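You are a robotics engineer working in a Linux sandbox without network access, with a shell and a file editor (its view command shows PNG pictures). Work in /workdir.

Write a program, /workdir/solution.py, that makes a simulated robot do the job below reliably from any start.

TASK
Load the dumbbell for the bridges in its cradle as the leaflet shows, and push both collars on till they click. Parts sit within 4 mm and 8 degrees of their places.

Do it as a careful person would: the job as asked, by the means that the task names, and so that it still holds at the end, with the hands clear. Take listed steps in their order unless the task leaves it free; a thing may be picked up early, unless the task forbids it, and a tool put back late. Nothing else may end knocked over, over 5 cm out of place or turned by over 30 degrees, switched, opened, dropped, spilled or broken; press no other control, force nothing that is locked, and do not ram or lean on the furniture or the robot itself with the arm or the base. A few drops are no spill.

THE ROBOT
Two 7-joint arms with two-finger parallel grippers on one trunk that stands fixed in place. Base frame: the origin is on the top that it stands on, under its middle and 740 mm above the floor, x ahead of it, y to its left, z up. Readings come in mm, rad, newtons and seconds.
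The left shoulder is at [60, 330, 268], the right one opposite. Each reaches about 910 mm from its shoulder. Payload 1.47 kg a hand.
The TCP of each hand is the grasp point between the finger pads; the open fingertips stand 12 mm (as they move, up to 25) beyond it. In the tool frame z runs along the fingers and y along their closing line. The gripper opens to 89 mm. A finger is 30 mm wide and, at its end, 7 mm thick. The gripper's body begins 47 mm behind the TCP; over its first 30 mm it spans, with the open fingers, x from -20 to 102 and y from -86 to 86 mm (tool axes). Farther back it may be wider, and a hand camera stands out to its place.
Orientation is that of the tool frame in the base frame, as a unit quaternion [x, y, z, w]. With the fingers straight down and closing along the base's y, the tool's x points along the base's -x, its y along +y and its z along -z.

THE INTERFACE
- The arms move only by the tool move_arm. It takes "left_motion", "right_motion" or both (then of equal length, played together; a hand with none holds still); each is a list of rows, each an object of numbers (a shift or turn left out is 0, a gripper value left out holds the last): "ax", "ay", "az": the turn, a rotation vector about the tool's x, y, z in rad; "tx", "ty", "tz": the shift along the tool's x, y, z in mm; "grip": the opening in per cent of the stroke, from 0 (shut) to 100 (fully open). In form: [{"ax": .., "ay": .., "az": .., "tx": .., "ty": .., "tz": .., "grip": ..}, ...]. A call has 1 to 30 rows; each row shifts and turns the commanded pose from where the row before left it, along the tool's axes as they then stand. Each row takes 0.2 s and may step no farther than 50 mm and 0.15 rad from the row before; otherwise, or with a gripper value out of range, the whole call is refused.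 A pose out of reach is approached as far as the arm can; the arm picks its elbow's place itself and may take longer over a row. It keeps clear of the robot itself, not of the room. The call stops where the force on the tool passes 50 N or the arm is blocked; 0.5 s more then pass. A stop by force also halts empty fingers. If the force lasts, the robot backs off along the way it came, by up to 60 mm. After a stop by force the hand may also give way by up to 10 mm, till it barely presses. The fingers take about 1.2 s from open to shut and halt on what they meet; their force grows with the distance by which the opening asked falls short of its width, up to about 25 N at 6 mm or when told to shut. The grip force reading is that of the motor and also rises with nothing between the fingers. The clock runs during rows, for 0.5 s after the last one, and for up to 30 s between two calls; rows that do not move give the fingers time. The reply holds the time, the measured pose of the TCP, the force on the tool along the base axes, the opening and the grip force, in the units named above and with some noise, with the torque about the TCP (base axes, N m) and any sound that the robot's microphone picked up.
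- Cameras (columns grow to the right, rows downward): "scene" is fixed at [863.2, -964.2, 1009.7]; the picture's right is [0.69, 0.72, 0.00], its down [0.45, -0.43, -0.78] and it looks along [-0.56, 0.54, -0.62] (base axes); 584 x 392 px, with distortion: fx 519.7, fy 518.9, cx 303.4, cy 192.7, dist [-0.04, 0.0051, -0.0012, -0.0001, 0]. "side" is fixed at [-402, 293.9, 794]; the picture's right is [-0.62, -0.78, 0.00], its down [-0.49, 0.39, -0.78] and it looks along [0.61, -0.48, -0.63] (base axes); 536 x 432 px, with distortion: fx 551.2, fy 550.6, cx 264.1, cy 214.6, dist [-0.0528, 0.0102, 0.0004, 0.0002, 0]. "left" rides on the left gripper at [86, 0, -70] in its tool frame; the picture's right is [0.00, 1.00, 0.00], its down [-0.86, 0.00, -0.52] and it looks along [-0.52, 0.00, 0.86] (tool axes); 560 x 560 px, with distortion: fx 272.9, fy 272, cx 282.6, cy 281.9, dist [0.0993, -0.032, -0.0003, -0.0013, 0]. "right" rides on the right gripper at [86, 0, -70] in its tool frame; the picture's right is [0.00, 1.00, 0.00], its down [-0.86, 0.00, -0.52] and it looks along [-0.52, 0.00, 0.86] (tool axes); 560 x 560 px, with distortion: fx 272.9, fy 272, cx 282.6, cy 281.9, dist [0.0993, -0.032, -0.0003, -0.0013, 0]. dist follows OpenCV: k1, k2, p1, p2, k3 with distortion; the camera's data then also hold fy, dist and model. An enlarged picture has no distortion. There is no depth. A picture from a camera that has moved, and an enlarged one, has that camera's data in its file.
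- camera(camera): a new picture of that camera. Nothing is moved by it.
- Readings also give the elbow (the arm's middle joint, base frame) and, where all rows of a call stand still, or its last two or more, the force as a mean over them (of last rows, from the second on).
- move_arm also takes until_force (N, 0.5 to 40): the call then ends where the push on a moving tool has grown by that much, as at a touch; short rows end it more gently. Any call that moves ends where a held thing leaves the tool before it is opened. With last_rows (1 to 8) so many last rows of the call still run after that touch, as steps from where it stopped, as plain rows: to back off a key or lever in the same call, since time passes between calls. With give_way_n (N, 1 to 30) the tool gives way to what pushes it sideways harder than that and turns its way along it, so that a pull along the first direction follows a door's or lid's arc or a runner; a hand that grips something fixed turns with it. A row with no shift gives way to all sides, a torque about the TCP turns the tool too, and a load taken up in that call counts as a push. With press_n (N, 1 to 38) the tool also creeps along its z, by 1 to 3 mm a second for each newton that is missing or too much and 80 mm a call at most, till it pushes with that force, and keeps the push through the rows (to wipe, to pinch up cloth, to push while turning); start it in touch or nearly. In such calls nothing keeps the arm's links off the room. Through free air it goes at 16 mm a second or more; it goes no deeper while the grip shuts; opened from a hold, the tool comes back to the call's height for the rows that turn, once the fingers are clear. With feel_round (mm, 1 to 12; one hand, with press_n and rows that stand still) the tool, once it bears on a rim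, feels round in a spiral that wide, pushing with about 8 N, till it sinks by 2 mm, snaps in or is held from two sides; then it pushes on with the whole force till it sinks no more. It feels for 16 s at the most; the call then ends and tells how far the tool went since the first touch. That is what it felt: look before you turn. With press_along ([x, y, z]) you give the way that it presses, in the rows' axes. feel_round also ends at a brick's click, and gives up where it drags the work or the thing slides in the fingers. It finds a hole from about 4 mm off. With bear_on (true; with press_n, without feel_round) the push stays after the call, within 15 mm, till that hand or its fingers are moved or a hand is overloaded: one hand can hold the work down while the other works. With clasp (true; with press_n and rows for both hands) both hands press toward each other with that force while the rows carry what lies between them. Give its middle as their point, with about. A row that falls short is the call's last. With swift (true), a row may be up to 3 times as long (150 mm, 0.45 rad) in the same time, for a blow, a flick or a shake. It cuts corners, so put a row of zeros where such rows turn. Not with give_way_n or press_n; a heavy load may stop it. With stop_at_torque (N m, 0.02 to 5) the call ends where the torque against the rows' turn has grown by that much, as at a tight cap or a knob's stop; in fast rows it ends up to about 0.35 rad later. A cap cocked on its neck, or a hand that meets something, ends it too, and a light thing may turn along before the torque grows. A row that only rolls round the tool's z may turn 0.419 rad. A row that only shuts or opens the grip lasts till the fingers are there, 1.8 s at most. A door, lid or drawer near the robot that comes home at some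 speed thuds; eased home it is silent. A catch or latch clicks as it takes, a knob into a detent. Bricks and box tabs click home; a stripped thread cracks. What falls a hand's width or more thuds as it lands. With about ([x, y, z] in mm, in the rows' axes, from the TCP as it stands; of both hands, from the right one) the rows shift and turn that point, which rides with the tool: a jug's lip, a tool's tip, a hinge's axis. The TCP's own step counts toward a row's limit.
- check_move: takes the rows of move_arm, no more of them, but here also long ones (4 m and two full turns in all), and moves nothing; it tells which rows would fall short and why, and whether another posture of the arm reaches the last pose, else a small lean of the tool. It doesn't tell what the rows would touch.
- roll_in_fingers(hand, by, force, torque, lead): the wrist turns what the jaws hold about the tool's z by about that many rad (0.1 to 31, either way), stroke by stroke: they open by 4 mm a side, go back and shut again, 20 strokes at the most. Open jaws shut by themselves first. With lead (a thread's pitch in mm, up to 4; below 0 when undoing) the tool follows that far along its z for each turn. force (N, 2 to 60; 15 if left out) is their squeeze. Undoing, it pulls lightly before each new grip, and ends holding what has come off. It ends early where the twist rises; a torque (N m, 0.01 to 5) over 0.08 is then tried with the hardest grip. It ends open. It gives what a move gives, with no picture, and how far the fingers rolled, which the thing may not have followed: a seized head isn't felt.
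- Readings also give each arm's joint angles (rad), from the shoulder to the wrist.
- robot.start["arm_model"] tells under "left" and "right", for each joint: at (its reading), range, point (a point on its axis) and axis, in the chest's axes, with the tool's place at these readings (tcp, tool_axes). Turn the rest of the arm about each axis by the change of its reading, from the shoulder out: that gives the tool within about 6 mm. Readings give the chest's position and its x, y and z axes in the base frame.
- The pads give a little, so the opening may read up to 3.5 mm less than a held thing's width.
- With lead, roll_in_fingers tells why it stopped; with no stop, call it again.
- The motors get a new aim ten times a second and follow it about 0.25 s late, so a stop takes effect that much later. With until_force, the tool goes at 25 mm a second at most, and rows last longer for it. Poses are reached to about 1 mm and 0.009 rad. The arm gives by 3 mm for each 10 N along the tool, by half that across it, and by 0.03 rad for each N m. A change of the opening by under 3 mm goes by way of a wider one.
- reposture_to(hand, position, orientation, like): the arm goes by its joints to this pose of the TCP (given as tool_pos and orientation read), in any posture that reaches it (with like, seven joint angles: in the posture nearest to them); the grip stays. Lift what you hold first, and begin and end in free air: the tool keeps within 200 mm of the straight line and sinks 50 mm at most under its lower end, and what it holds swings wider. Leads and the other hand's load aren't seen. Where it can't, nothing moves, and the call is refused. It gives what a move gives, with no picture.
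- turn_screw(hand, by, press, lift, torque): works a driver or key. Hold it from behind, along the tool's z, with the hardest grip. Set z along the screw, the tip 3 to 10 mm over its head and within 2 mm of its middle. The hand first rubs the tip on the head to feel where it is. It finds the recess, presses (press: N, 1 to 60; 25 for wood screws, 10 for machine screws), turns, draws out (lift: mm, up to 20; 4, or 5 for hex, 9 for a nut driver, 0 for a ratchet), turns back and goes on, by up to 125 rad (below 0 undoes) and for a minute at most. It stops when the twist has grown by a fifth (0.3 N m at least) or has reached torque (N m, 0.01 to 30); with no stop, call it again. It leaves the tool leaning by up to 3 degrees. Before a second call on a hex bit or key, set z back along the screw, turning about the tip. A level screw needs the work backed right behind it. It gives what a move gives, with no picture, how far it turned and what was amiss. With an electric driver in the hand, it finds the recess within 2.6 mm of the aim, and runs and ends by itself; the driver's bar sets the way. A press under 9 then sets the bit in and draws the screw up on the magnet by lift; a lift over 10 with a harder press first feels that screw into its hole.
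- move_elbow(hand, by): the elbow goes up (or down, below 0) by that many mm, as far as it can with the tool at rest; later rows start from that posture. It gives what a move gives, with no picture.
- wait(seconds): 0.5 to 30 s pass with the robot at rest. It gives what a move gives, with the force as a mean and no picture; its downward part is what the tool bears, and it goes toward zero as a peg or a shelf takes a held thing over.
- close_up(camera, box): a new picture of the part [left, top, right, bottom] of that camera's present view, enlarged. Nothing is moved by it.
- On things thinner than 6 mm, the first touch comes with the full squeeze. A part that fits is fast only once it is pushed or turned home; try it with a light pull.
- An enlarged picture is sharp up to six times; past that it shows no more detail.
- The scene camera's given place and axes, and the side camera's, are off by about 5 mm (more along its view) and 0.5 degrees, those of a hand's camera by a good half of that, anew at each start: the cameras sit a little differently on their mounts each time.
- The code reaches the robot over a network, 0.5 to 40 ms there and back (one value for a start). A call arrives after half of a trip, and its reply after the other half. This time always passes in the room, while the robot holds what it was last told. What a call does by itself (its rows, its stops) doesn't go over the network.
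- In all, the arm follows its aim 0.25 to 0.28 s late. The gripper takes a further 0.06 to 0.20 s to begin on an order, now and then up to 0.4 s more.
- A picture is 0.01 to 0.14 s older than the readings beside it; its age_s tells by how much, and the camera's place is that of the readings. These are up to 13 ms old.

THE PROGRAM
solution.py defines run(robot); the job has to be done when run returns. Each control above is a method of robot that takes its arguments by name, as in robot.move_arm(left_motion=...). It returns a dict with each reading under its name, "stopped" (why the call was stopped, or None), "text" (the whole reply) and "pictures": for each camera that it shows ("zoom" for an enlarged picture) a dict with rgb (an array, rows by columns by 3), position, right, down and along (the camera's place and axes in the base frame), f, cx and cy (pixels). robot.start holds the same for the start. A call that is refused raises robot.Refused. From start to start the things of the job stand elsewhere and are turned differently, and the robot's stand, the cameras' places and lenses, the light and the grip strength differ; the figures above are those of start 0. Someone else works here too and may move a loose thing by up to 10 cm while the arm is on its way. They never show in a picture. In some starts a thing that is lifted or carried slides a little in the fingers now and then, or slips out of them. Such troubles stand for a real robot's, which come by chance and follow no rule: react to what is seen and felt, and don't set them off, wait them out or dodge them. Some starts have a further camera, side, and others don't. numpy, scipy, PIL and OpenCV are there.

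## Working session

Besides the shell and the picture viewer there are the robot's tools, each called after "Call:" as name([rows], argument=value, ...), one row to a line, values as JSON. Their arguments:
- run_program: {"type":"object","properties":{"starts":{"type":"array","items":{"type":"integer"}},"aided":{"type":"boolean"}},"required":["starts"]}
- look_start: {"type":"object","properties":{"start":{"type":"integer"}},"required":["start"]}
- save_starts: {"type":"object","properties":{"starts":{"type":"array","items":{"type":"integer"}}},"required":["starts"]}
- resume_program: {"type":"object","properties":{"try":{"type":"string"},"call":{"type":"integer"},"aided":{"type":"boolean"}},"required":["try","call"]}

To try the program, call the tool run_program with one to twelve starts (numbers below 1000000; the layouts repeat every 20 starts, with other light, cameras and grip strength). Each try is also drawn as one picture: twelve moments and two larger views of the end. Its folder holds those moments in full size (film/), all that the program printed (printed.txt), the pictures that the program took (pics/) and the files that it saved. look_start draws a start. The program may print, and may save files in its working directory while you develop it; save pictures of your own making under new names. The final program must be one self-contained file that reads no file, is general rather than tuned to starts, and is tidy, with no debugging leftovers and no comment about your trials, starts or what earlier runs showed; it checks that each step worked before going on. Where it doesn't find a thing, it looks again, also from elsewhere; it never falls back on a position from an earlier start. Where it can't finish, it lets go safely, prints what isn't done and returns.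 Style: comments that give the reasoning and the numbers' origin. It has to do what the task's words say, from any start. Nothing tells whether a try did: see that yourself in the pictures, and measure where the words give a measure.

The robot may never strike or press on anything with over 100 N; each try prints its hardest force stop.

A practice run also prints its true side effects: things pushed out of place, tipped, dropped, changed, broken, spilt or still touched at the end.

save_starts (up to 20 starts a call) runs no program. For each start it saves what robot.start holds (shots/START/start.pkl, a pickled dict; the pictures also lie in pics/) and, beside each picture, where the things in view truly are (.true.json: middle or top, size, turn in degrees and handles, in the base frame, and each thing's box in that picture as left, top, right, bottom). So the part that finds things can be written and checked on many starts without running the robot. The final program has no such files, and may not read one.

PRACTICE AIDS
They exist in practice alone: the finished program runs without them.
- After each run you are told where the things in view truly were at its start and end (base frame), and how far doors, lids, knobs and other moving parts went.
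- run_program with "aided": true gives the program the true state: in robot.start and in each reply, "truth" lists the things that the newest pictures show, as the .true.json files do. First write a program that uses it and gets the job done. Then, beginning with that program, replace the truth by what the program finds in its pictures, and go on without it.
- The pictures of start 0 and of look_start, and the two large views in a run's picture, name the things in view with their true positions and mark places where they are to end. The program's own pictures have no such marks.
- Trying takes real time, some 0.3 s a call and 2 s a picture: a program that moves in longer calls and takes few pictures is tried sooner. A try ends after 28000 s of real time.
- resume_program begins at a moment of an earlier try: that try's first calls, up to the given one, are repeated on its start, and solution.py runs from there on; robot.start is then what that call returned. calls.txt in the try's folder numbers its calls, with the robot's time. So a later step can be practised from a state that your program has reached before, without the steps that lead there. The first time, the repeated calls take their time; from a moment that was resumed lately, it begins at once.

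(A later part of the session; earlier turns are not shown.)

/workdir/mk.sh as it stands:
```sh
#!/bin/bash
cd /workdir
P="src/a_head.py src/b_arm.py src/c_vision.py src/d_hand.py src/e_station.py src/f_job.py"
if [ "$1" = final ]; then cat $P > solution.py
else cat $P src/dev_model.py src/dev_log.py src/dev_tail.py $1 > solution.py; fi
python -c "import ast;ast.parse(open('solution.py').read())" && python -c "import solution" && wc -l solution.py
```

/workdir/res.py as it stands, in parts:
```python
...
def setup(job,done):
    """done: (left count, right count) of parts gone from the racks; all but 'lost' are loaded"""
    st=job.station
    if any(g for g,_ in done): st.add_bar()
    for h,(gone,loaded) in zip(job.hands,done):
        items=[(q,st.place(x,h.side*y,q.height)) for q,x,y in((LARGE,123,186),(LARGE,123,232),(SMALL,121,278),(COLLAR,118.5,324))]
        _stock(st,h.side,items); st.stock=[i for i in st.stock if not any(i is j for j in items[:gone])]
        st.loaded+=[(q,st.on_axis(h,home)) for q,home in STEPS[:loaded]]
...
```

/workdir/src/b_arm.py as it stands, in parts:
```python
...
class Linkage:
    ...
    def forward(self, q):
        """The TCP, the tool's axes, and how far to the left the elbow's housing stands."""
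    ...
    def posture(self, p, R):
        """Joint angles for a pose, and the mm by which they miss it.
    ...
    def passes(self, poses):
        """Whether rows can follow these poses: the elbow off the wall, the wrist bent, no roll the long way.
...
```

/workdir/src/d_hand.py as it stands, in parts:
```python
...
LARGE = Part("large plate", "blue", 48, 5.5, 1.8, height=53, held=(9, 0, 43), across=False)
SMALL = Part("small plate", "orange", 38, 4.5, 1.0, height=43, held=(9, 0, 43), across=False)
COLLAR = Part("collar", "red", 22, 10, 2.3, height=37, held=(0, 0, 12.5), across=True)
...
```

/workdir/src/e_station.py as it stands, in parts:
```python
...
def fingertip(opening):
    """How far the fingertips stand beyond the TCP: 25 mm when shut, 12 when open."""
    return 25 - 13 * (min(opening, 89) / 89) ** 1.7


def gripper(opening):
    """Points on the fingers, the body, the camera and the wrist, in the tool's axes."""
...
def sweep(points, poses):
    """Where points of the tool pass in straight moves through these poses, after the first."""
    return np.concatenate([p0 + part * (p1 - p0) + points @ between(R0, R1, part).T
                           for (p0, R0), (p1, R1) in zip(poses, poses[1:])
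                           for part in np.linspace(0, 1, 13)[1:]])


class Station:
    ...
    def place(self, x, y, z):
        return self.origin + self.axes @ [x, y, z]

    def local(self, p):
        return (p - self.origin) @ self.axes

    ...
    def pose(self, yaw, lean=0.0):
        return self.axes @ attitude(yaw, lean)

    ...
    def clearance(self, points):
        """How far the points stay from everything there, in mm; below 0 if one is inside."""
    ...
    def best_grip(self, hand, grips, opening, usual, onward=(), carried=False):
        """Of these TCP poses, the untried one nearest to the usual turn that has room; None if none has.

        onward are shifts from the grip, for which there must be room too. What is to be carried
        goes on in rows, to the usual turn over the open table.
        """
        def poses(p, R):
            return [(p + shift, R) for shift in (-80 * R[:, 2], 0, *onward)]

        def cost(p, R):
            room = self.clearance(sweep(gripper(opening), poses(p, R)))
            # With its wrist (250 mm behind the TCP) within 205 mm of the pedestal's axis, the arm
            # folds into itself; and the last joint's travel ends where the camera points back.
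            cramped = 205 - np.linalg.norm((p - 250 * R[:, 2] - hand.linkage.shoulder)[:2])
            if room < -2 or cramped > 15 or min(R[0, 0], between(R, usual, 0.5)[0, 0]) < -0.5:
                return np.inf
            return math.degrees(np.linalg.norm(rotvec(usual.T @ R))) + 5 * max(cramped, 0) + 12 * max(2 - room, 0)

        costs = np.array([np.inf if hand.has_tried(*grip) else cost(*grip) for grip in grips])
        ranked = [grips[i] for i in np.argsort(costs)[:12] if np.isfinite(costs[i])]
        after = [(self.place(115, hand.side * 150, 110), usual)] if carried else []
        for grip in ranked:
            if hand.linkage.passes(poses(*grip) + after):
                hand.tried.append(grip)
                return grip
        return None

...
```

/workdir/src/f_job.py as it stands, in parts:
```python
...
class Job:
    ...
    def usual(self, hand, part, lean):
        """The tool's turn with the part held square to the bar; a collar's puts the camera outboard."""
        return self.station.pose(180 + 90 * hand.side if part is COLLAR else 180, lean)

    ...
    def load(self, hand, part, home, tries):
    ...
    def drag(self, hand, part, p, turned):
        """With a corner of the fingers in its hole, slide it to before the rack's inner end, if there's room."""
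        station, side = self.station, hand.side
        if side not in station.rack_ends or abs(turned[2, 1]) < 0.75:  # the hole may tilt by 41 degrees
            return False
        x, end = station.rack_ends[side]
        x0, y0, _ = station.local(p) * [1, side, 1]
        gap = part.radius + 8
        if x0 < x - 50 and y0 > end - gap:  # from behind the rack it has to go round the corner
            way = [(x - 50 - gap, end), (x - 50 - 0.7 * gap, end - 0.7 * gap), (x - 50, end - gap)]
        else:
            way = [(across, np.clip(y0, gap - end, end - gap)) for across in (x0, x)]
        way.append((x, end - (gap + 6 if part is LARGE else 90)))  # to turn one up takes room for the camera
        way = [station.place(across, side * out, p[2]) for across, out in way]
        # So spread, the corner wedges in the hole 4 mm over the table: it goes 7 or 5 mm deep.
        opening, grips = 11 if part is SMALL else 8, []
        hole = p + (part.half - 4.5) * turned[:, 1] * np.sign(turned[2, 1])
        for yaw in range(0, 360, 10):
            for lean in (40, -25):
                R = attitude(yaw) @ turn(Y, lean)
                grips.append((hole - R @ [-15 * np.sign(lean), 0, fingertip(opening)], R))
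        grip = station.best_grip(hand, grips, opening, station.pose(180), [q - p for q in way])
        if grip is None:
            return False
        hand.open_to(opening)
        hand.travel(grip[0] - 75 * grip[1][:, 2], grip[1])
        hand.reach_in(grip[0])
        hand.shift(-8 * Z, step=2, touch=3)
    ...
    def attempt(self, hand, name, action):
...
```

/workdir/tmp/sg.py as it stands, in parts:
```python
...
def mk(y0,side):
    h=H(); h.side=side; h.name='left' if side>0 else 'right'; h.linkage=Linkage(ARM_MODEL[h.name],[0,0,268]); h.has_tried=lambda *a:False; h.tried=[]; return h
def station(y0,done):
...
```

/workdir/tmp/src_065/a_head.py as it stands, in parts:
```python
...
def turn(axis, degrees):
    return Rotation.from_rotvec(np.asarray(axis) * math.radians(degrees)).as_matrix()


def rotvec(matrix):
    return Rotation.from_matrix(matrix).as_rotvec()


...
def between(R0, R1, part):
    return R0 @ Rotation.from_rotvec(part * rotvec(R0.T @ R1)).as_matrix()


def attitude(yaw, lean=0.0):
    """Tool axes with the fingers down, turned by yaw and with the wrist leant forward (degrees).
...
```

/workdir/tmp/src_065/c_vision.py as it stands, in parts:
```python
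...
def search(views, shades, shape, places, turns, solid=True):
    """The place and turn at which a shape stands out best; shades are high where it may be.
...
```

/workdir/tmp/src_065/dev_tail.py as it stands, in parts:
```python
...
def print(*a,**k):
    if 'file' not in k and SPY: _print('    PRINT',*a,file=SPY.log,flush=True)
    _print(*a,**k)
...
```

View /workdir/runs/068_start520/film.png

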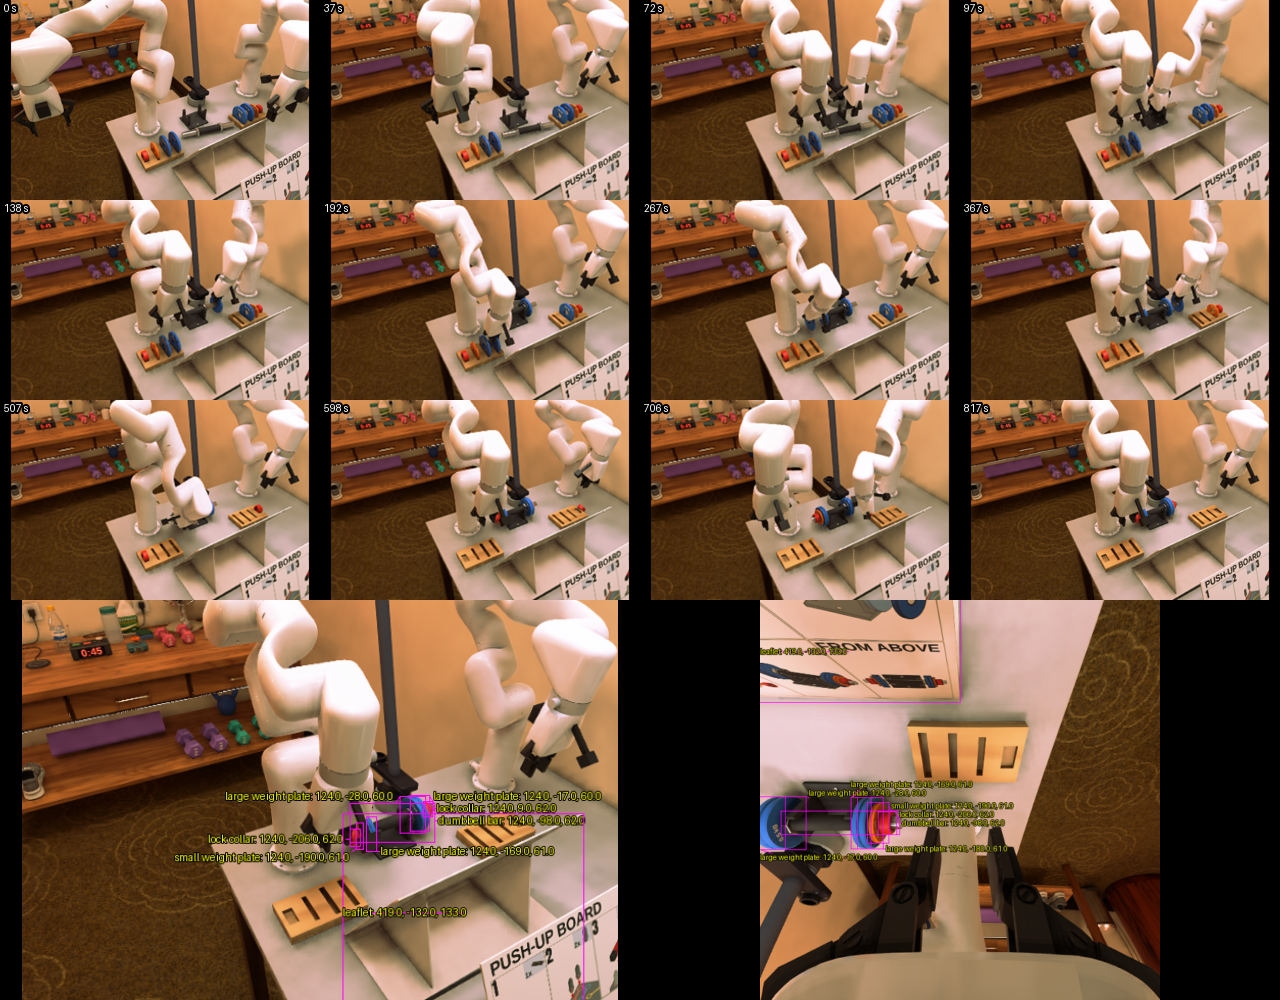

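View /workdir/runs/068_start528/film.png

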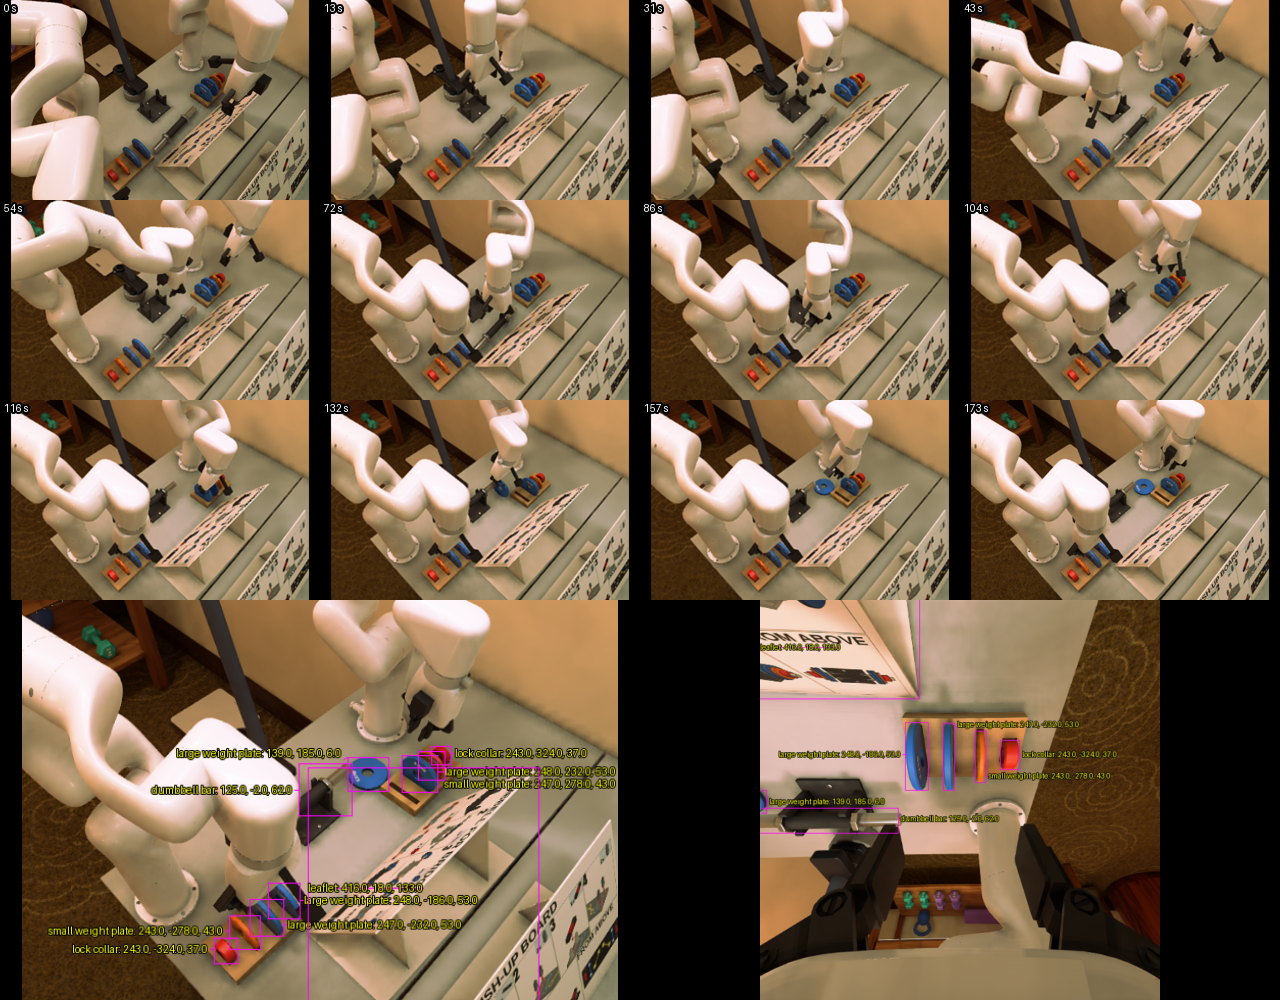

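```bash
cd /workdir && sed -n 84,120p runs/068_start528/calls.txt | cut -c1-230; ls runs/068_start528/pics | tail -8; ls runs/068_start520/pics | tail -4
```

```text
84 126.5 s move_arm
85 131.7 s move_arm
86 133.0 s wait
87 133.0 s close_up
88 135.5 s move_arm
89 136.3 s move_arm
90 137.8 s move_arm
91 138.6 s move_arm
92 139.9 s wait
93 141.3 s move_arm
94 142.6 s wait
95 143.8 s move_arm
96 145.1 s wait
97 146.3 s move_arm
98 148.0 s move_arm
99 149.6 s reposture_to
100 151.4 s reposture_to
101 152.8 s wait
102 152.8 s close_up
103 155.3 s reposture_to
104 156.6 s wait
105 156.6 s close_up
106 159.2 s reposture_to
107 160.5 s wait
108 160.5 s close_up
109 163.2 s reposture_to
110 164.6 s wait
111 164.6 s close_up
112 170.4 s move_arm
113 171.2 s move_arm
114 172.3 s move_arm
115 173.1 s move_arm
125_zoom.json
125_zoom.png
129_zoom.json
129_zoom.png
132_zoom.json
132_zoom.png
135_zoom.json
135_zoom.png
586_zoom.json
586_zoom.png
593_zoom.json
593_zoom.png
```

View /workdir/runs/068_start520/pics/586_zoom.png

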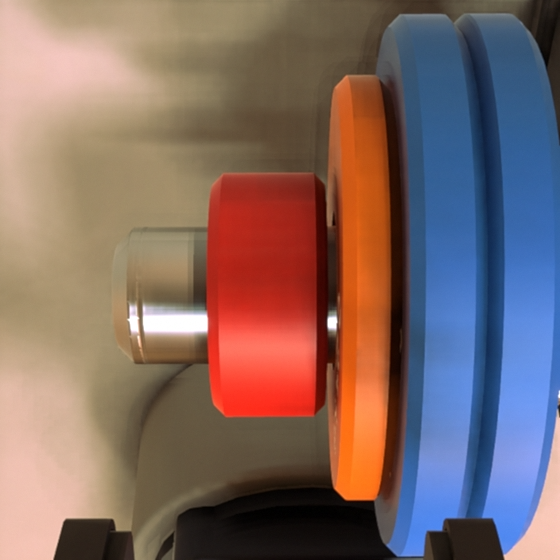

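```bash
cd /workdir && cat > tmp/d528.py <<'E'
exec(open('tmp/sg.py').read().split("if __name__=='__main__':\n  for")[0])
np.set_printoptions(precision=2,suppress=True,linewidth=200)
y0,side,part=0,1,LARGE
st=station(y0,[(1,0),(0,0)]); h=mk(y0,side)
p=np.array([139,185,5.5]); turned=turn(X,90)
x,end=st.rack_ends[side]; x0,y0_,_=st.local(p); gap=part.radius+8
way=[(x-50-gap,end),(x-50-0.7*gap,end-0.7*gap),(x-50,end-gap)]; way.append((x,end-(gap+6)))
way=[st.place(a,side*o,p[2]) for a,o in way]; print(way)
hole=p+(part.half-4.5)*Z; opening=8
res=[]
for yaw in range(0,360,10):
  for lean in (40,-25):
    R=attitude(yaw)@turn(Y,lean); g=hole-R@[-15*np.sign(lean),0,fingertip(opening)]
    poses=[(g+s,R) for s in (-80*R[:,2],0,*[q-p for q in way])]
    room=st.clearance(sweep(gripper(opening),poses))
    rooms=[round(st.clearance(sweep(gripper(opening),poses[i:i+2]))) for i in range(len(poses)-1)]
    cr=205-np.linalg.norm((g-250*R[:,2]-h.linkage.shoulder)[:2])
    ok=min(R[0,0],between(R,st.pose(180),0.5)[0,0])>=-0.5
    line=f'{yaw} {lean} room {room:.1f} {rooms} cr {cr:.0f} {ok}'
    if room>-8 and cr<25 and ok:
        qs=[h.linkage.posture(*q) for q in poses]
        line+=' PASS %s'%h.linkage.passes(poses)+''.join('\n      %s miss %.1f W%d'%(q,m,h.linkage.forward(q)[2]) for q,m in qs[:3])
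    if cr<40 and ok: print(line)
E
python tmp/d528.py
```

```text
[array([140.6, 165. ,   5.5]), array([157.4, 125.8,   5.5]), array([196.6, 109. ,   5.5]), array([246.6, 103. ,   5.5])]
50 40 room -7.1 [-4, -7, -6, 5, 7] cr 19 True PASS False
      [-0.42 -0.65  0.43  3.03  0.71  1.4  -2.78] miss 0.0 W335
      [-0.26 -0.47  0.66  3.14  1.09  1.11 -2.84] miss 0.0 W350
      [-0.22 -0.45  0.74  3.11  1.18  1.1  -2.81] miss 0.0 W347
60 -25 room -27.9 [-7, -7, -28, -27, -27] cr -30 True
70 -25 room -27.0 [-13, -21, -26, -27, -21] cr -40 True
80 -25 room -27.0 [-18, -20, -26, -27, 1] cr -48 True
90 -25 room -25.7 [-15, -20, -26, -17, 6] cr -55 True
100 -25 room -14.3 [-9, -14, -12, -11, 6] cr -59 True
110 -25 room -12.4 [-2, -5, -12, -8, 6] cr -62 True
120 -25 room -12.3 [-1, -6, -12, -7, 6] cr -63 True
130 -25 room -11.6 [-5, -11, -12, -6, -5] cr -61 True
140 -25 room -15.3 [-2, -4, -11, -3, -15] cr -58 True
150 -25 room -23.1 [4, -4, -10, 0, -23] cr -53 True
160 -25 room -27.8 [4, -1, -8, 3, -28] cr -46 True
170 -25 room -29.2 [7, -3, -6, 5, -29] cr -38 True
180 40 room -12.5 [7, -4, -10, -12, -6] cr 36 True
180 -25 room -27.3 [6, -2, -3, 6, -27] cr -27 True
190 40 room -12.5 [0, -8, -10, -12, -6] cr 12 True
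190 -25 room -29.2 [-7, -7, -1, 5, -29] cr -15 True
200 40 room -22.8 [-3, -10, -12, -23, -19] cr -10 True
200 -25 room -27.8 [-7, -7, -7, 5, -28] cr -2 True
210 40 room -28.5 [-10, -12, -28, -29, -21] cr -31 True
210 -25 room -23.1 [-7, -7, -7, 5, -23] cr 13 True
220 40 room -28.7 [-26, -20, -29, -26, -11] cr -51 True
220 -25 room -15.3 [-7, -7, -7, -7, -15] cr 29 True
230 40 room -28.2 [-21, -28, -25, -26, -7] cr -68 True
240 40 room -26.7 [-27, -20, -24, -14, -3] cr -83 True
250 40 room -13.8 [-14, -9, -14, -14, -1] cr -96 True
260 40 room -12.5 [-6, -9, -12, -12, -1] cr -107 True
270 40 room -12.5 [-6, -9, -12, -12, 6] cr -115 True
280 40 room -12.4 [-7, -12, -12, -12, 7] cr -121 True
290 40 room -12.5 [-11, -9, -12, -7, 7] cr -124 True
300 40 room -12.4 [-11, -12, -12, -2, 7] cr -125 True
310 40 room -9.7 [-4, -10, -9, 2, 7] cr -124 True
```

```bash
cd /workdir && cat > tmp/cov6.py <<'E'
import sys
exec(open('tmp/cov5.py').read().split("if __name__=='__main__':\n  xs")[0])
def case2(a):
    y0,side,part,k,x,y=a; part={'L':LARGE,'S':SMALL,'C':COLLAR}[part]
    st=station(y0,[k,k]); h=mk(y0,side); job=Job.__new__(Job); job.station=st
    h.open_to=stop
    p=st.place(x,side*y,part.half); R=turn(X,90)
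    if st.clearance(p+part.shape[0][::4]@R.T+[0,0,1.5])<-1: return '#'
    for c,f in (('t',job.turn_up),('l',job.lift_out),('d',job.drag)):
        try: f(h,part,p,R)
        except Done: return c
    return 'X'
if __name__=='__main__':
  xs=(60,35,15,-5,-25,-50); ys=(95,120,145,170,190,215)
  with mp.Pool(2) as P:
    for y0,side in ((0,1),(-50,1),(-50,-1),(0,-1),(-100,-1)):
        cols=[]
        for part,k in (('L',(1,0)),('L',(2,1)),('S',(3,2))):
            r=P.map(case2,[(y0,side,part,k,x,y) for x in xs for y in ys]); cols.append([''.join(r[i*len(ys):(i+1)*len(ys)]) for i in range(len(xs))])
        print(y0,side,'L1 L2 S flat; columns',ys)
        for i,x in enumerate(xs): print('%4d'%x,'  '.join(c[i] for c in cols),flush=True)
E
time python tmp/cov6.py; grep -h "^DROP" runs/*/log.txt | wc -l
```

```text
0 1 L1 L2 S flat; columns (95, 120, 145, 170, 190, 215)
  60 ######  ######  tt####
  35 #X####  #X####  XXl###
  15 #XXXXX  #XXXXX  XXXllt
  -5 #XXXXX  #XXXXX  XXXltt
 -25 #XXXXX  #XXXXX  XXXXtt
 -50 #XXXXX  #XXXXX  XXXXlX
-50 1 L1 L2 S flat; columns (95, 120, 145, 170, 190, 215)
  60 ######  ######  tt####
  35 #X####  #X####  XXl###
  15 #XXXXX  #XXXXX  XXXlXt
  -5 #XXXXX  #XXXXX  XXXltt
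 -25 #XXXXX  #XXXXX  XXXltt
 -50 ##XXXX  ##XXXX  ##Xltt
-50 -1 L1 L2 S flat; columns (95, 120, 145, 170, 190, 215)
  60 ######  ######  tt####
  35 #X####  #X####  XXl###
  15 #XXXX#  #XXXX#  XXXXXt
  -5 #XXX##  #XXX##  XXXXt#
 -25 #XXX##  #XXX##  XXXX##
 -50 #XX###  #XX###  XXXX##
0 -1 L1 L2 S flat; columns (95, 120, 145, 170, 190, 215)
  60 ######  ######  tt####
  35 #X####  #X####  XXl###
  15 #XXXXX  #XXXXX  XXXllt
  -5 #XXXXX  #XXXXX  XXXltt
 -25 #XXXXX  #XXXXX  XXXltt
 -50 #XXXXX  #XXXXX  XXlXtX
-100 -1 L1 L2 S flat; columns (95, 120, 145, 170, 190, 215)
  60 ######  ######  tt####
  35 #X####  #X####  XXX###
  15 #XX###  #XX###  XXX###
  -5 #X####  #X####  XXX###
 -25 #X####  #X####  XX####
 -50 ######  ######  XX####
207
real	3m54.504s
user	7m23.858s
sys	0m0.149s
```

```bash
cd /workdir && cat > tmp/land.py <<'E'
import glob,re,ast
out=[]
for f in sorted(glob.glob('runs/0[3-6]*/log.txt')):
    run=f.split('/')[1]; lay=int(run.split('start')[1])%20
    y0=0 if lay in(4,8,11,14) else -100 if lay in(0,17) else -150 if lay==3 else -50
    armed=False; inj=False
    for l in open(f):
        if l.startswith('DROP'): inj=True
        if 'PRINT' in l and 'slipped out' in l and 'bar' not in l: armed=l
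        m=re.search(r'FIT locate .* share (\S+) (\[\(.*\)\])',l)
        if m and armed:
            t=ast.literal_eval(m[2])[0]
            if t[0][:4] in armed.replace('collar','lock'):
                side=1 if 'left' in armed else -1
                out.append((t[0],side,y0,round(t[1][0]-124.5),round(side*(t[1][1]-y0)),round(t[1][2]),t[3],'inj' if inj else 'real',run))
                armed=False; inj=False
seen=set()
for o in sorted(out):
    k=o[:7]
    if k in seen: continue
    seen.add(k)
    if o[5]<20 : print(o)
print(len(seen))
E
python tmp/land.py
```

```text
('large', -1, -100, 124, 101, 6, 0, 'inj', '053_start460')
('large', -1, -50, 100, 94, 6, 0, 'inj', '035_start305')
('large', -1, -50, 128, 101, 6, 0, 'inj', '066_start482')
('large', 1, 0, 122, 74, 6, 180, 'inj', '045_start448')
('large', 1, 0, 136, 104, 6, 180, 'inj', '035_start308')
('lock', -1, -100, -108, 99, 10, 0, 'inj', '039_start417')
('lock', -1, -100, 110, 103, 10, 0, 'inj', '039_start400')
('lock', -1, -100, 118, 99, 10, 180, 'inj', '053_start477')
('lock', -1, -100, 124, 86, 10, 0, 'inj', '053_start477')
('lock', -1, -100, 144, 96, 10, 180, 'inj', '053_start460')
('lock', -1, -50, 100, 97, 10, 180, 'inj', '045_start442')
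('lock', -1, -50, 112, 141, 10, 0, 'inj', '053_start462')
('lock', -1, 0, 8, 212, 10, 180, 'inj', '053_start474')
('lock', -1, 0, 14, 190, 10, 180, 'real', '053_start474')
('lock', -1, 0, 76, 128, 10, 0, 'inj', '053_start468')
('lock', 1, -50, 116, 82, 10, 0, 'inj', '066_start482')
('lock', 1, -50, 172, 92, 10, 0, 'inj', '066_start482')
('small', -1, -100, 28, 337, 5, 180, 'inj', '066_start480')
('small', 1, -100, -4, 163, 5, 180, 'inj', '045_start440')
('small', 1, -50, 122, 105, 5, 180, 'inj', '066_start481')
('small', 1, 0, 0, 195, 5, 180, 'inj', '039_start411')
('small', 1, 0, 100, 118, 5, 180, 'real', '066_start484')
135
```

```bash
cd /workdir && cat > tmp/d528b.py <<'E'
exec(open('tmp/sg.py').read().split("if __name__=='__main__':\n  for")[0])
import multiprocessing as mp
np.set_printoptions(precision=2,suppress=True,linewidth=200)
def case(a):
    y0,side,k,px,py=a; part=LARGE; out=[str(a)]
    st=station(y0,[k,k]); h=mk(y0,side)
    p=st.place(px,side*py,5.5)
    x,end=st.rack_ends[side]; gap=part.radius+GAP
    way=[(x-50-gap,end),(x-50-0.7*gap,end-0.7*gap),(x-50,end-gap)]; way.append((x,end-(gap+6)))
    way=[st.place(a,side*o,p[2]) for a,o in way]
    hole=p+(part.half-4.5)*Z; opening=8
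    res=[]
    for yaw in range(0,360,10):
      for lean in (50,40,30,20,-20,-25,-35):
        R=attitude(yaw)@turn(Y,lean); g=hole-R@[-15*np.sign(lean),0,fingertip(opening)]
        poses=[(g+s,R) for s in (-80*R[:,2],0,*[q-p for q in way])]
        rooms=[round(st.clearance(sweep(gripper(opening),poses[i:i+2]))) for i in range(len(poses)-1)]
        cr=205-np.linalg.norm((g-250*R[:,2]-h.linkage.shoulder)[:2])
        if cr<15: res.append((rooms,yaw,lean,round(cr),poses))
    for n in (5,4,3):
        res.sort(key=lambda r:-min(r[0][:n]))
        for r in res[:4]:
            qs=[h.linkage.posture(*q) for q in r[4][:n+1]]
            out.append(f'   n{n} {r[:4]} pass {h.linkage.passes(r[4][:n+1])} {qs[1][0]} {qs[-1][0]}')
    return '\n'.join(out)
GAP=4
if __name__=='__main__':
  with mp.Pool(2) as P:
    for r in P.map(case,[(0,1,(1,0),15,185),(0,1,(2,1),0,150),(-50,1,(1,0),0,185),(-50,-1,(1,0),5,185)]): print(r)
E
time python tmp/d528b.py
```

```text
(0, 1, (1, 0), 15, 185)
   n5 ([6, 5, 4, 6, 6], 10, 30, -32) pass True [ 0.21 -0.35  0.51  3.01  0.69  0.96 -2.86] [ 0.72  0.09 -0.08  2.58  0.49  0.91 -2.72]
   n5 ([6, 6, 4, 6, 6], 20, 30, -17) pass False [ 0.05 -0.44  0.65  3.05  0.85  1.   -2.85] [ 0.7   0.06 -0.08  2.63  0.58  0.86 -2.65]
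   n5 ([4, 3, 5, 5, 6], 30, 30, 0) pass False [-0.07 -0.56  0.77  3.09  1.    1.08 -2.82] [ 0.64  0.02 -0.04  2.69  0.68  0.8  -2.59]
   n5 ([3, 5, 3, 7, 3], 350, 40, -93) pass True [ 0.76 -0.04 -0.09  2.81  0.36  1.04 -2.94] [ 0.39  0.3   0.26  2.34  0.25  1.15 -2.83]
   n4 ([6, 5, 4, 6, 6], 10, 30, -32) pass True [ 0.21 -0.35  0.51  3.01  0.69  0.96 -2.86] [ 0.7  -0.02  0.03  2.73  0.55  0.85 -2.69]
   n4 ([6, 6, 4, 6, 6], 20, 30, -17) pass False [ 0.05 -0.44  0.65  3.05  0.85  1.   -2.85] [ 0.59 -0.06  0.12  2.78  0.66  0.81 -2.63]
   n4 ([4, 3, 5, 5, 6], 30, 30, 0) pass False [-0.07 -0.56  0.77  3.09  1.    1.08 -2.82] [ 0.47 -0.11  0.23  2.84  0.78  0.77 -2.59]
   n4 ([3, 5, 3, 7, 3], 350, 40, -93) pass True [ 0.76 -0.04 -0.09  2.81  0.36  1.04 -2.94] [ 0.47  0.2   0.25  2.5   0.34  1.09 -2.84]
   n3 ([6, 6, 6, 1, -39], 340, 50, -138) pass True [ 0.08  0.21  0.59  2.63  0.17  1.17 -2.91] [ 0.28  0.33  0.48  2.44  0.2   1.22 -2.84]
   n3 ([6, 5, 4, 6, 6], 10, 30, -32) pass True [ 0.21 -0.35  0.51  3.01  0.69  0.96 -2.86] [ 0.52 -0.14  0.27  2.86  0.63  0.85 -2.71]
   n3 ([6, 6, 4, 6, 6], 20, 30, -17) pass False [ 0.05 -0.44  0.65  3.05  0.85  1.   -2.85] [ 0.38 -0.19  0.4   2.9   0.77  0.83 -2.67]
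   n3 ([4, 3, 5, 5, 6], 30, 30, 0) pass False [-0.07 -0.56  0.77  3.09  1.    1.08 -2.82] [ 0.21 -0.26  0.57  2.95  0.94  0.84 -2.65]
(0, 1, (2, 1), 0, 150)
   n5 ([1, 3, 6, 7, 7], 40, 40, 0) pass False [-0.09 -0.38  0.74  3.07  1.14  1.06 -2.82] [ 0.65  0.09 -0.18  2.66  0.86  0.92 -2.69]
   n5 ([-1, 1, 7, 7, 7], 30, 40, -24) pass False [ 0.05 -0.25  0.59  3.    0.96  0.99 -2.83] [ 0.67  0.14 -0.18  2.59  0.74  0.99 -2.73]
   n5 ([5, -1, 2, 6, 6], 50, 50, 10) pass False [-0.05 -0.17  0.41  3.07  1.1   1.03 -2.92] [ 0.63  0.17 -0.3   2.66  1.03  1.06 -2.82]
   n5 ([-4, -4, 7, 7, 3], 10, 40, -68) pass True [ 0.53 -0.1   0.17  2.88  0.65  0.97 -2.83] [ 0.61  0.23 -0.05  2.45  0.52  1.09 -2.81]
   n4 ([3, 4, 4, 6, -7], 40, 50, -19) pass False [ 0.21 -0.09  0.18  2.99  0.95  1.01 -2.9 ] [ 0.57  0.12 -0.16  2.73  0.94  1.04 -2.84]
   n4 ([2, 2, 6, 6, -28], 30, 50, -46) pass True [ 0.43 -0.02  0.02  2.91  0.83  1.03 -2.9 ] [ 0.53  0.17 -0.09  2.65  0.81  1.09 -2.85]
   n4 ([1, 3, 6, 7, 7], 40, 40, 0) pass False [-0.09 -0.38  0.74  3.07  1.14  1.06 -2.82] [ 0.45 -0.03  0.09  2.82  0.93  0.87 -2.7 ]
   n4 ([1, 2, 6, 1, -39], 20, 50, -72) pass True [ 0.5   0.04  0.01  2.83  0.73  1.06 -2.91] [ 0.47  0.22  0.02  2.56  0.68  1.13 -2.85]
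   n3 ([3, 4, 4, 6, -7], 40, 50, -19) pass False [ 0.21 -0.09  0.18  2.99  0.95  1.01 -2.9 ] [ 0.45  0.02 -0.04  2.86  0.95  1.01 -2.87]
   n3 ([2, 2, 6, 6, -28], 30, 50, -46) pass True [ 0.43 -0.02  0.02  2.91  0.83  1.03 -2.9 ] [ 0.51  0.08 -0.06  2.78  0.83  1.05 -2.87]
   n3 ([1, 3, 6, 7, 7], 40, 40, 0) pass False [-0.09 -0.38  0.74  3.07  1.14  1.06 -2.82] [ 0.11 -0.16  0.48  2.94  1.02  0.91 -2.75]
   n3 ([1, 2, 6, 1, -39], 20, 50, -72) pass True [ 0.5   0.04  0.01  2.83  0.73  1.06 -2.91] [ 0.47  0.13  0.03  2.7   0.71  1.09 -2.88]
(-50, 1, (1, 0), 0, 185)
   n5 ([6, 6, 5, 5, 6], 30, 30, -13) pass False [ 0.13 -0.46  0.81  3.04  1.13  0.97 -2.68] [ 0.74  0.1  -0.02  2.59  0.74  0.78 -2.51]
   n5 ([6, 5, 4, 6, 6], 10, 30, -50) pass True [ 0.41 -0.26  0.51  2.95  0.78  0.88 -2.73] [ 0.71  0.17  0.04  2.48  0.52  0.9  -2.64]
   n5 ([6, 6, 4, 6, 6], 20, 30, -32) pass False [ 0.23 -0.35  0.69  2.99  0.96  0.92 -2.72] [ 0.71  0.14  0.02  2.53  0.63  0.84 -2.57]
   n5 ([6, 6, 4, 4, 6], 40, 30, 8) pass False [ 0.1  -0.59  0.89  3.1   1.29  1.03 -2.6 ] [ 0.76  0.06 -0.03  2.65  0.86  0.71 -2.46]
   n4 ([6, 6, 5, 5, 6], 30, 30, -13) pass False [ 0.13 -0.46  0.81  3.04  1.13  0.97 -2.68] [ 0.83 -0.01  0.    2.73  0.83  0.72 -2.5 ]
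   n4 ([6, 5, 4, 6, 6], 10, 30, -50) pass True [ 0.41 -0.26  0.51  2.95  0.78  0.88 -2.73] [ 0.83  0.07  0.01  2.62  0.6   0.84 -2.62]
   n4 ([6, 6, 4, 6, 6], 20, 30, -32) pass False [ 0.23 -0.35  0.69  2.99  0.96  0.92 -2.72] [ 0.84  0.03 -0.01  2.67  0.71  0.79 -2.56]
   n4 ([6, 6, 4, 4, 6], 40, 30, 8) pass False [ 0.1  -0.59  0.89  3.1   1.29  1.03 -2.6 ] [ 0.81 -0.05  0.04  2.79  0.96  0.66 -2.45]
   n3 ([6, 6, 5, 5, 6], 30, 30, -13) pass False [ 0.13 -0.46  0.81  3.04  1.13  0.97 -2.68] [ 0.78 -0.11  0.13  2.85  0.91  0.7  -2.5 ]
   n3 ([5, 6, 6, -8, -48], 350, 50, -144) pass True [ 0.34  0.21  0.41  2.61  0.4   1.14 -2.87] [ 0.57  0.35  0.23  2.38  0.43  1.21 -2.82]
   n3 ([6, 5, 4, 6, 6], 10, 30, -50) pass True [ 0.41 -0.26  0.51  2.95  0.78  0.88 -2.73] [ 0.89 -0.02  0.01  2.74  0.66  0.81 -2.61]
   n3 ([6, 6, 4, 6, 6], 20, 30, -32) pass False [ 0.23 -0.35  0.69  2.99  0.96  0.92 -2.72] [ 0.84 -0.07  0.06  2.8   0.77  0.75 -2.56]
(-50, -1, (1, 0), 5, 185)
   n5 ([6, 6, 4, 6, 6], 350, 30, -1) pass True [ 0.42 -0.48  0.04  3.14  0.38  0.96 -2.82] [ 0.51  0.02  0.    2.67  0.41  0.91 -2.79]
   n5 ([5, 4, 3, 7, 3], 10, 40, -58) pass True [ 1.19 -0.19 -0.71  2.93  0.12  1.02 -2.88] [ 0.04  0.26  0.5   2.44  0.14  1.13 -2.85]
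   n5 ([5, 3, 2, 6, 6], 0, 30, -11) pass True [ 0.61 -0.44 -0.11  3.11  0.25  0.95 -2.82] [ 0.46  0.05  0.09  2.63  0.32  0.94 -2.85]
   n5 ([1, 3, 4, 6, 6], 340, 30, 11) pass True [ 0.05 -0.57  0.44  3.16  0.67  1.06 -2.91] [ 0.48 -0.01 -0.    2.71  0.5   0.87 -2.72]
   n4 ([6, 6, 4, 6, 6], 350, 30, -1) pass True [ 0.42 -0.48  0.04  3.14  0.38  0.96 -2.82] [ 0.61 -0.11 -0.02  2.83  0.46  0.87 -2.76]
   n4 ([5, 4, 3, 7, 3], 10, 40, -58) pass True [ 1.19 -0.19 -0.71  2.93  0.12  1.02 -2.88] [ 0.14  0.13  0.47  2.61  0.25  1.08 -2.89]
   n4 ([5, 3, 2, 6, 6], 0, 30, -11) pass True [ 0.61 -0.44 -0.11  3.11  0.25  0.95 -2.82] [ 0.68 -0.08 -0.06  2.79  0.38  0.9  -2.82]
   n4 ([3, 2, 5, 7, 0], 0, 40, -48) pass True [ 0.94 -0.21 -0.55  2.96  0.2   1.01 -2.87] [ 0.29  0.09  0.26  2.65  0.37  1.06 -2.88]
   n3 ([5, 5, 6, 1, -39], 20, 50, -101) pass True [-0.66  0.26  1.18  2.75 -0.04  1.15 -2.84] [-0.06  0.29  0.7   2.56  0.09  1.19 -2.86]
   n3 ([6, 6, 4, 6, 6], 350, 30, -1) pass True [ 0.42 -0.48  0.04  3.14  0.38  0.96 -2.82] [ 0.63 -0.24 -0.01  2.96  0.49  0.87 -2.75]
   n3 ([4, 5, 6, -8, -48], 10, 50, -92) pass True [-0.82  0.23  1.23  2.78  0.03  1.12 -2.84] [-0.09  0.25  0.65  2.6   0.2   1.16 -2.86]
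   n3 ([5, 4, 3, 7, 3], 10, 40, -58) pass True [ 1.19 -0.19 -0.71  2.93  0.12  1.02 -2.88] [ 0.55  0.02  0.09  2.74  0.34  1.06 -2.94]
real	0m36.853s
user	1m10.264s
sys	0m0.083s
```

```bash
cd /workdir && cp -r src tmp/src_067 && python - <<'E'
s=open('src/e_station.py').read()
old=s[s.index('        onward are shifts from the grip'):s.index('            return math.degrees(np.linalg.norm(rotvec(usual.T @ R)))')]
new='''        onward are the shifts of a drag from the grip, for which there must be room too. What is to
        be carried goes on in rows, to the usual turn over the open table.
        """
        def poses(p, R):
            return [(p + shift, R) for shift in (-80 * R[:, 2], 0, *onward)]

        def cost(p, R):
            # With its wrist (250 mm behind the TCP) within 205 mm of the pedestal's axis, the arm
            # folds into itself. The last joint's travel ends where the camera points back, so only
            # a drag, in which the hand doesn't roll, may be done there.
            cramped = 205 - np.linalg.norm((p - 250 * R[:, 2] - hand.linkage.shoulder)[:2])
            if cramped > 15 or not onward and min(R[0, 0], between(R, usual, 0.5)[0, 0]) < -0.5:
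                return np.inf
            room = self.clearance(sweep(gripper(opening), poses(p, R)))
            if room < -2:
                return np.inf
'''
s=s.replace(old,new); open('src/e_station.py','w').write(s)
s=open('src/f_job.py').read()
old='''            way = [(x - 50 - gap, end), (x - 50 - 0.7 * gap, end - 0.7 * gap), (x - 50, end - gap)]
'''
new='''            way = [(x - 50 - gap * math.cos(angle), end - gap * math.sin(angle))
                   for angle in np.radians([0, 45, 90]) if end - gap * math.sin(angle) < y0]
'''
assert old in s; s=s.replace(old,new)
old='''        gap = part.radius + 8
        if x0'''
new='''        gap = part.radius + 6
        if x0'''
assert old in s; s=s.replace(old,new)
s=s.replace("way.append((x, end - (gap + 6 if part is LARGE else 90)))","way.append((x, end - (gap + 8 if part is LARGE else 90)))")
old="            for lean in (40, -25):\n"
assert old in s; s=s.replace(old,"            for lean in (50, 40, 30, -25):\n")
s=s.replace("# So spread, the corner wedges in the hole 4 mm over the table: it goes 7 or 5 mm deep.","# So spread, the corner wedges in the hole 4 mm over the table: it goes 5 to 7 mm deep.")
open('src/f_job.py','w').write(s)
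E
sed -i "s/for part,k in (('L',(1,0)),('L',(2,1)),('S',(3,2))):/for part,k in (('L',(2,1)),('S',(3,2))):/; s/xs=(60,35,15,-5,-25,-50)/xs=(35,15,-5,-25,-50)/; s/L1 L2 S flat/L2 S flat/" tmp/cov6.py; time python tmp/cov6.py
```

```text
0 1 L2 S flat; columns (95, 120, 145, 170, 190, 215)
  35 #d####  Xdl###
  15 #ddddd  XXdllt
  -5 #XXddd  XXXltt
 -25 #XXddd  XXXXtt
 -50 #XXXdX  XXXXlX
-50 1 L2 S flat; columns (95, 120, 145, 170, 190, 215)
  35 #d####  Xdl###
  15 #ddddd  Xddldt
  -5 #XXddd  XXXltt
 -25 #XXddd  XXXltt
 -50 ##XXdd  ##Xltt
-50 -1 L2 S flat; columns (95, 120, 145, 170, 190, 215)
  35 #d####  Xdl###
  15 #dddd#  XXdddt
  -5 #XXd##  XXXdt#
 -25 #XXd##  XXXX##
 -50 #XX###  XXXX##
0 -1 L2 S flat; columns (95, 120, 145, 170, 190, 215)
  35 #d####  Xdl###
  15 #ddddd  XXdllt
  -5 #XXddd  XXXltt
 -25 #XXddd  XXXltt
 -50 #XXXdd  XXlXtd
-100 -1 L2 S flat; columns (95, 120, 145, 170, 190, 215)
  35 #d####  Xdd###
  15 #dd###  Xdd###
  -5 #X####  XXX###
 -25 #X####  XX####
 -50 ######  XX####
real	3m10.223s
user	5m58.107s
sys	0m0.157s
```

```bash
cd /workdir && ./mk.sh
```

```text
1380 solution.py
```

Call:
run_program(starts=[528], aided=true)

```text
start 528: the program ran to its end; ended at 586 s after 385 calls; force stops 0; side effects: none; picture: runs/069_start528/film.png
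truly, at the start (base frame, mm): dumbbell bar middle [268.0, -14.0, 20.0], turned -176.0 degrees; large weight plate middle [248.0, 186.0, 53.0], turned 180.0 degrees; large weight plate middle [248.0, 232.0, 53.0], turned 180.0 degrees; small weight plate middle [247.0, 278.0, 43.0], turned 180.0 degrees; large weight plate middle [248.0, -186.0, 53.0], turned 180.0 degrees; large weight plate middle [247.0, -232.0, 53.0], turned 180.0 degrees; small weight plate middle [243.0, -278.0, 43.0], turned 0.0 degrees; lock collar middle [243.0, 324.0, 37.0], turned 180.0 degrees; lock collar middle [243.0, -324.0, 37.0], turned 0.0 degrees; leaflet middle [416.0, 18.0, 133.0], turned -91.0 degrees; leaflet middle [671.0, 0.0, 133.0], turned 90.0 degrees
truly, at the end (base frame, mm): dumbbell bar middle [124.0, -1.0, 62.0], turned -180.0 degrees; large weight plate middle [124.0, 70.0, 60.0], turned -180.0 degrees; large weight plate middle [124.0, 81.0, 60.0], turned -180.0 degrees; small weight plate middle [124.0, 91.0, 60.0], turned -180.0 degrees; large weight plate middle [124.0, -71.0, 60.0], turned -180.0 degrees; large weight plate middle [124.0, -82.0, 60.0], turned -180.0 degrees; small weight plate middle [124.0, -92.0, 61.0], turned -180.0 degrees; lock collar middle [124.0, 107.0, 62.0], turned 0.0 degrees; lock collar middle [124.0, -108.0, 62.0], turned -180.0 degrees; leaflet middle [416.0, 18.0, 133.0], turned -91.0 degrees
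The dumbbell is loaded, and both collars clicked.
calls 385 maxW 396
```

```bash
cd /workdir && cat > tmp/b1.py <<'E'
def body(job,spy):
    setup(job,[(1,0),(0,0)])
    h=job.left; job.missing.append('x'); job.attempt(h,'x',lambda t: job.load(h,LARGE,70.0,1))
E
python res.py 069_start528 tmp/b1.py
```

```text
1403 solution.py
[124.55268194705184, 0.01639538668448387, 0.0]
```

Call:
resume_program(try="068_start528", call=98, aided=true)

```text
start 528: the program ran to its end; ended at 309 s after 98 calls; force stops 0; side effects: none; picture: runs/070_start528/film.png
truly, at the start (base frame, mm): dumbbell bar middle [268.0, -14.0, 20.0], turned -176.0 degrees; large weight plate middle [248.0, 186.0, 53.0], turned 180.0 degrees; large weight plate middle [248.0, 232.0, 53.0], turned 180.0 degrees; small weight plate middle [247.0, 278.0, 43.0], turned 180.0 degrees; large weight plate middle [248.0, -186.0, 53.0], turned 180.0 degrees; large weight plate middle [247.0, -232.0, 53.0], turned 180.0 degrees; small weight plate middle [243.0, -278.0, 43.0], turned 0.0 degrees; lock collar middle [243.0, 324.0, 37.0], turned 180.0 degrees; lock collar middle [243.0, -324.0, 37.0], turned 0.0 degrees; leaflet middle [416.0, 18.0, 133.0], turned -91.0 degrees; leaflet middle [671.0, 0.0, 133.0], turned 90.0 degrees
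truly, at the end (base frame, mm): dumbbell bar middle [124.0, -2.0, 62.0], turned 180.0 degrees; large weight plate middle [124.0, 69.0, 60.0], turned 0.0 degrees; large weight plate middle [248.0, 232.0, 53.0], turned 180.0 degrees; small weight plate middle [247.0, 278.0, 43.0], turned 180.0 degrees; large weight plate middle [248.0, -186.0, 53.0], turned 180.0 degrees; large weight plate middle [247.0, -232.0, 53.0], turned 180.0 degrees; small weight plate middle [243.0, -278.0, 43.0], turned 0.0 degrees; lock collar middle [243.0, 324.0, 37.0], turned 180.0 degrees; lock collar middle [243.0, -324.0, 37.0], turned 0.0 degrees; leaflet middle [416.0, 18.0, 133.0], turned -91.0 degrees
x: the large plate first had to be moved to where it can be gripped
calls 95 maxW 450
```

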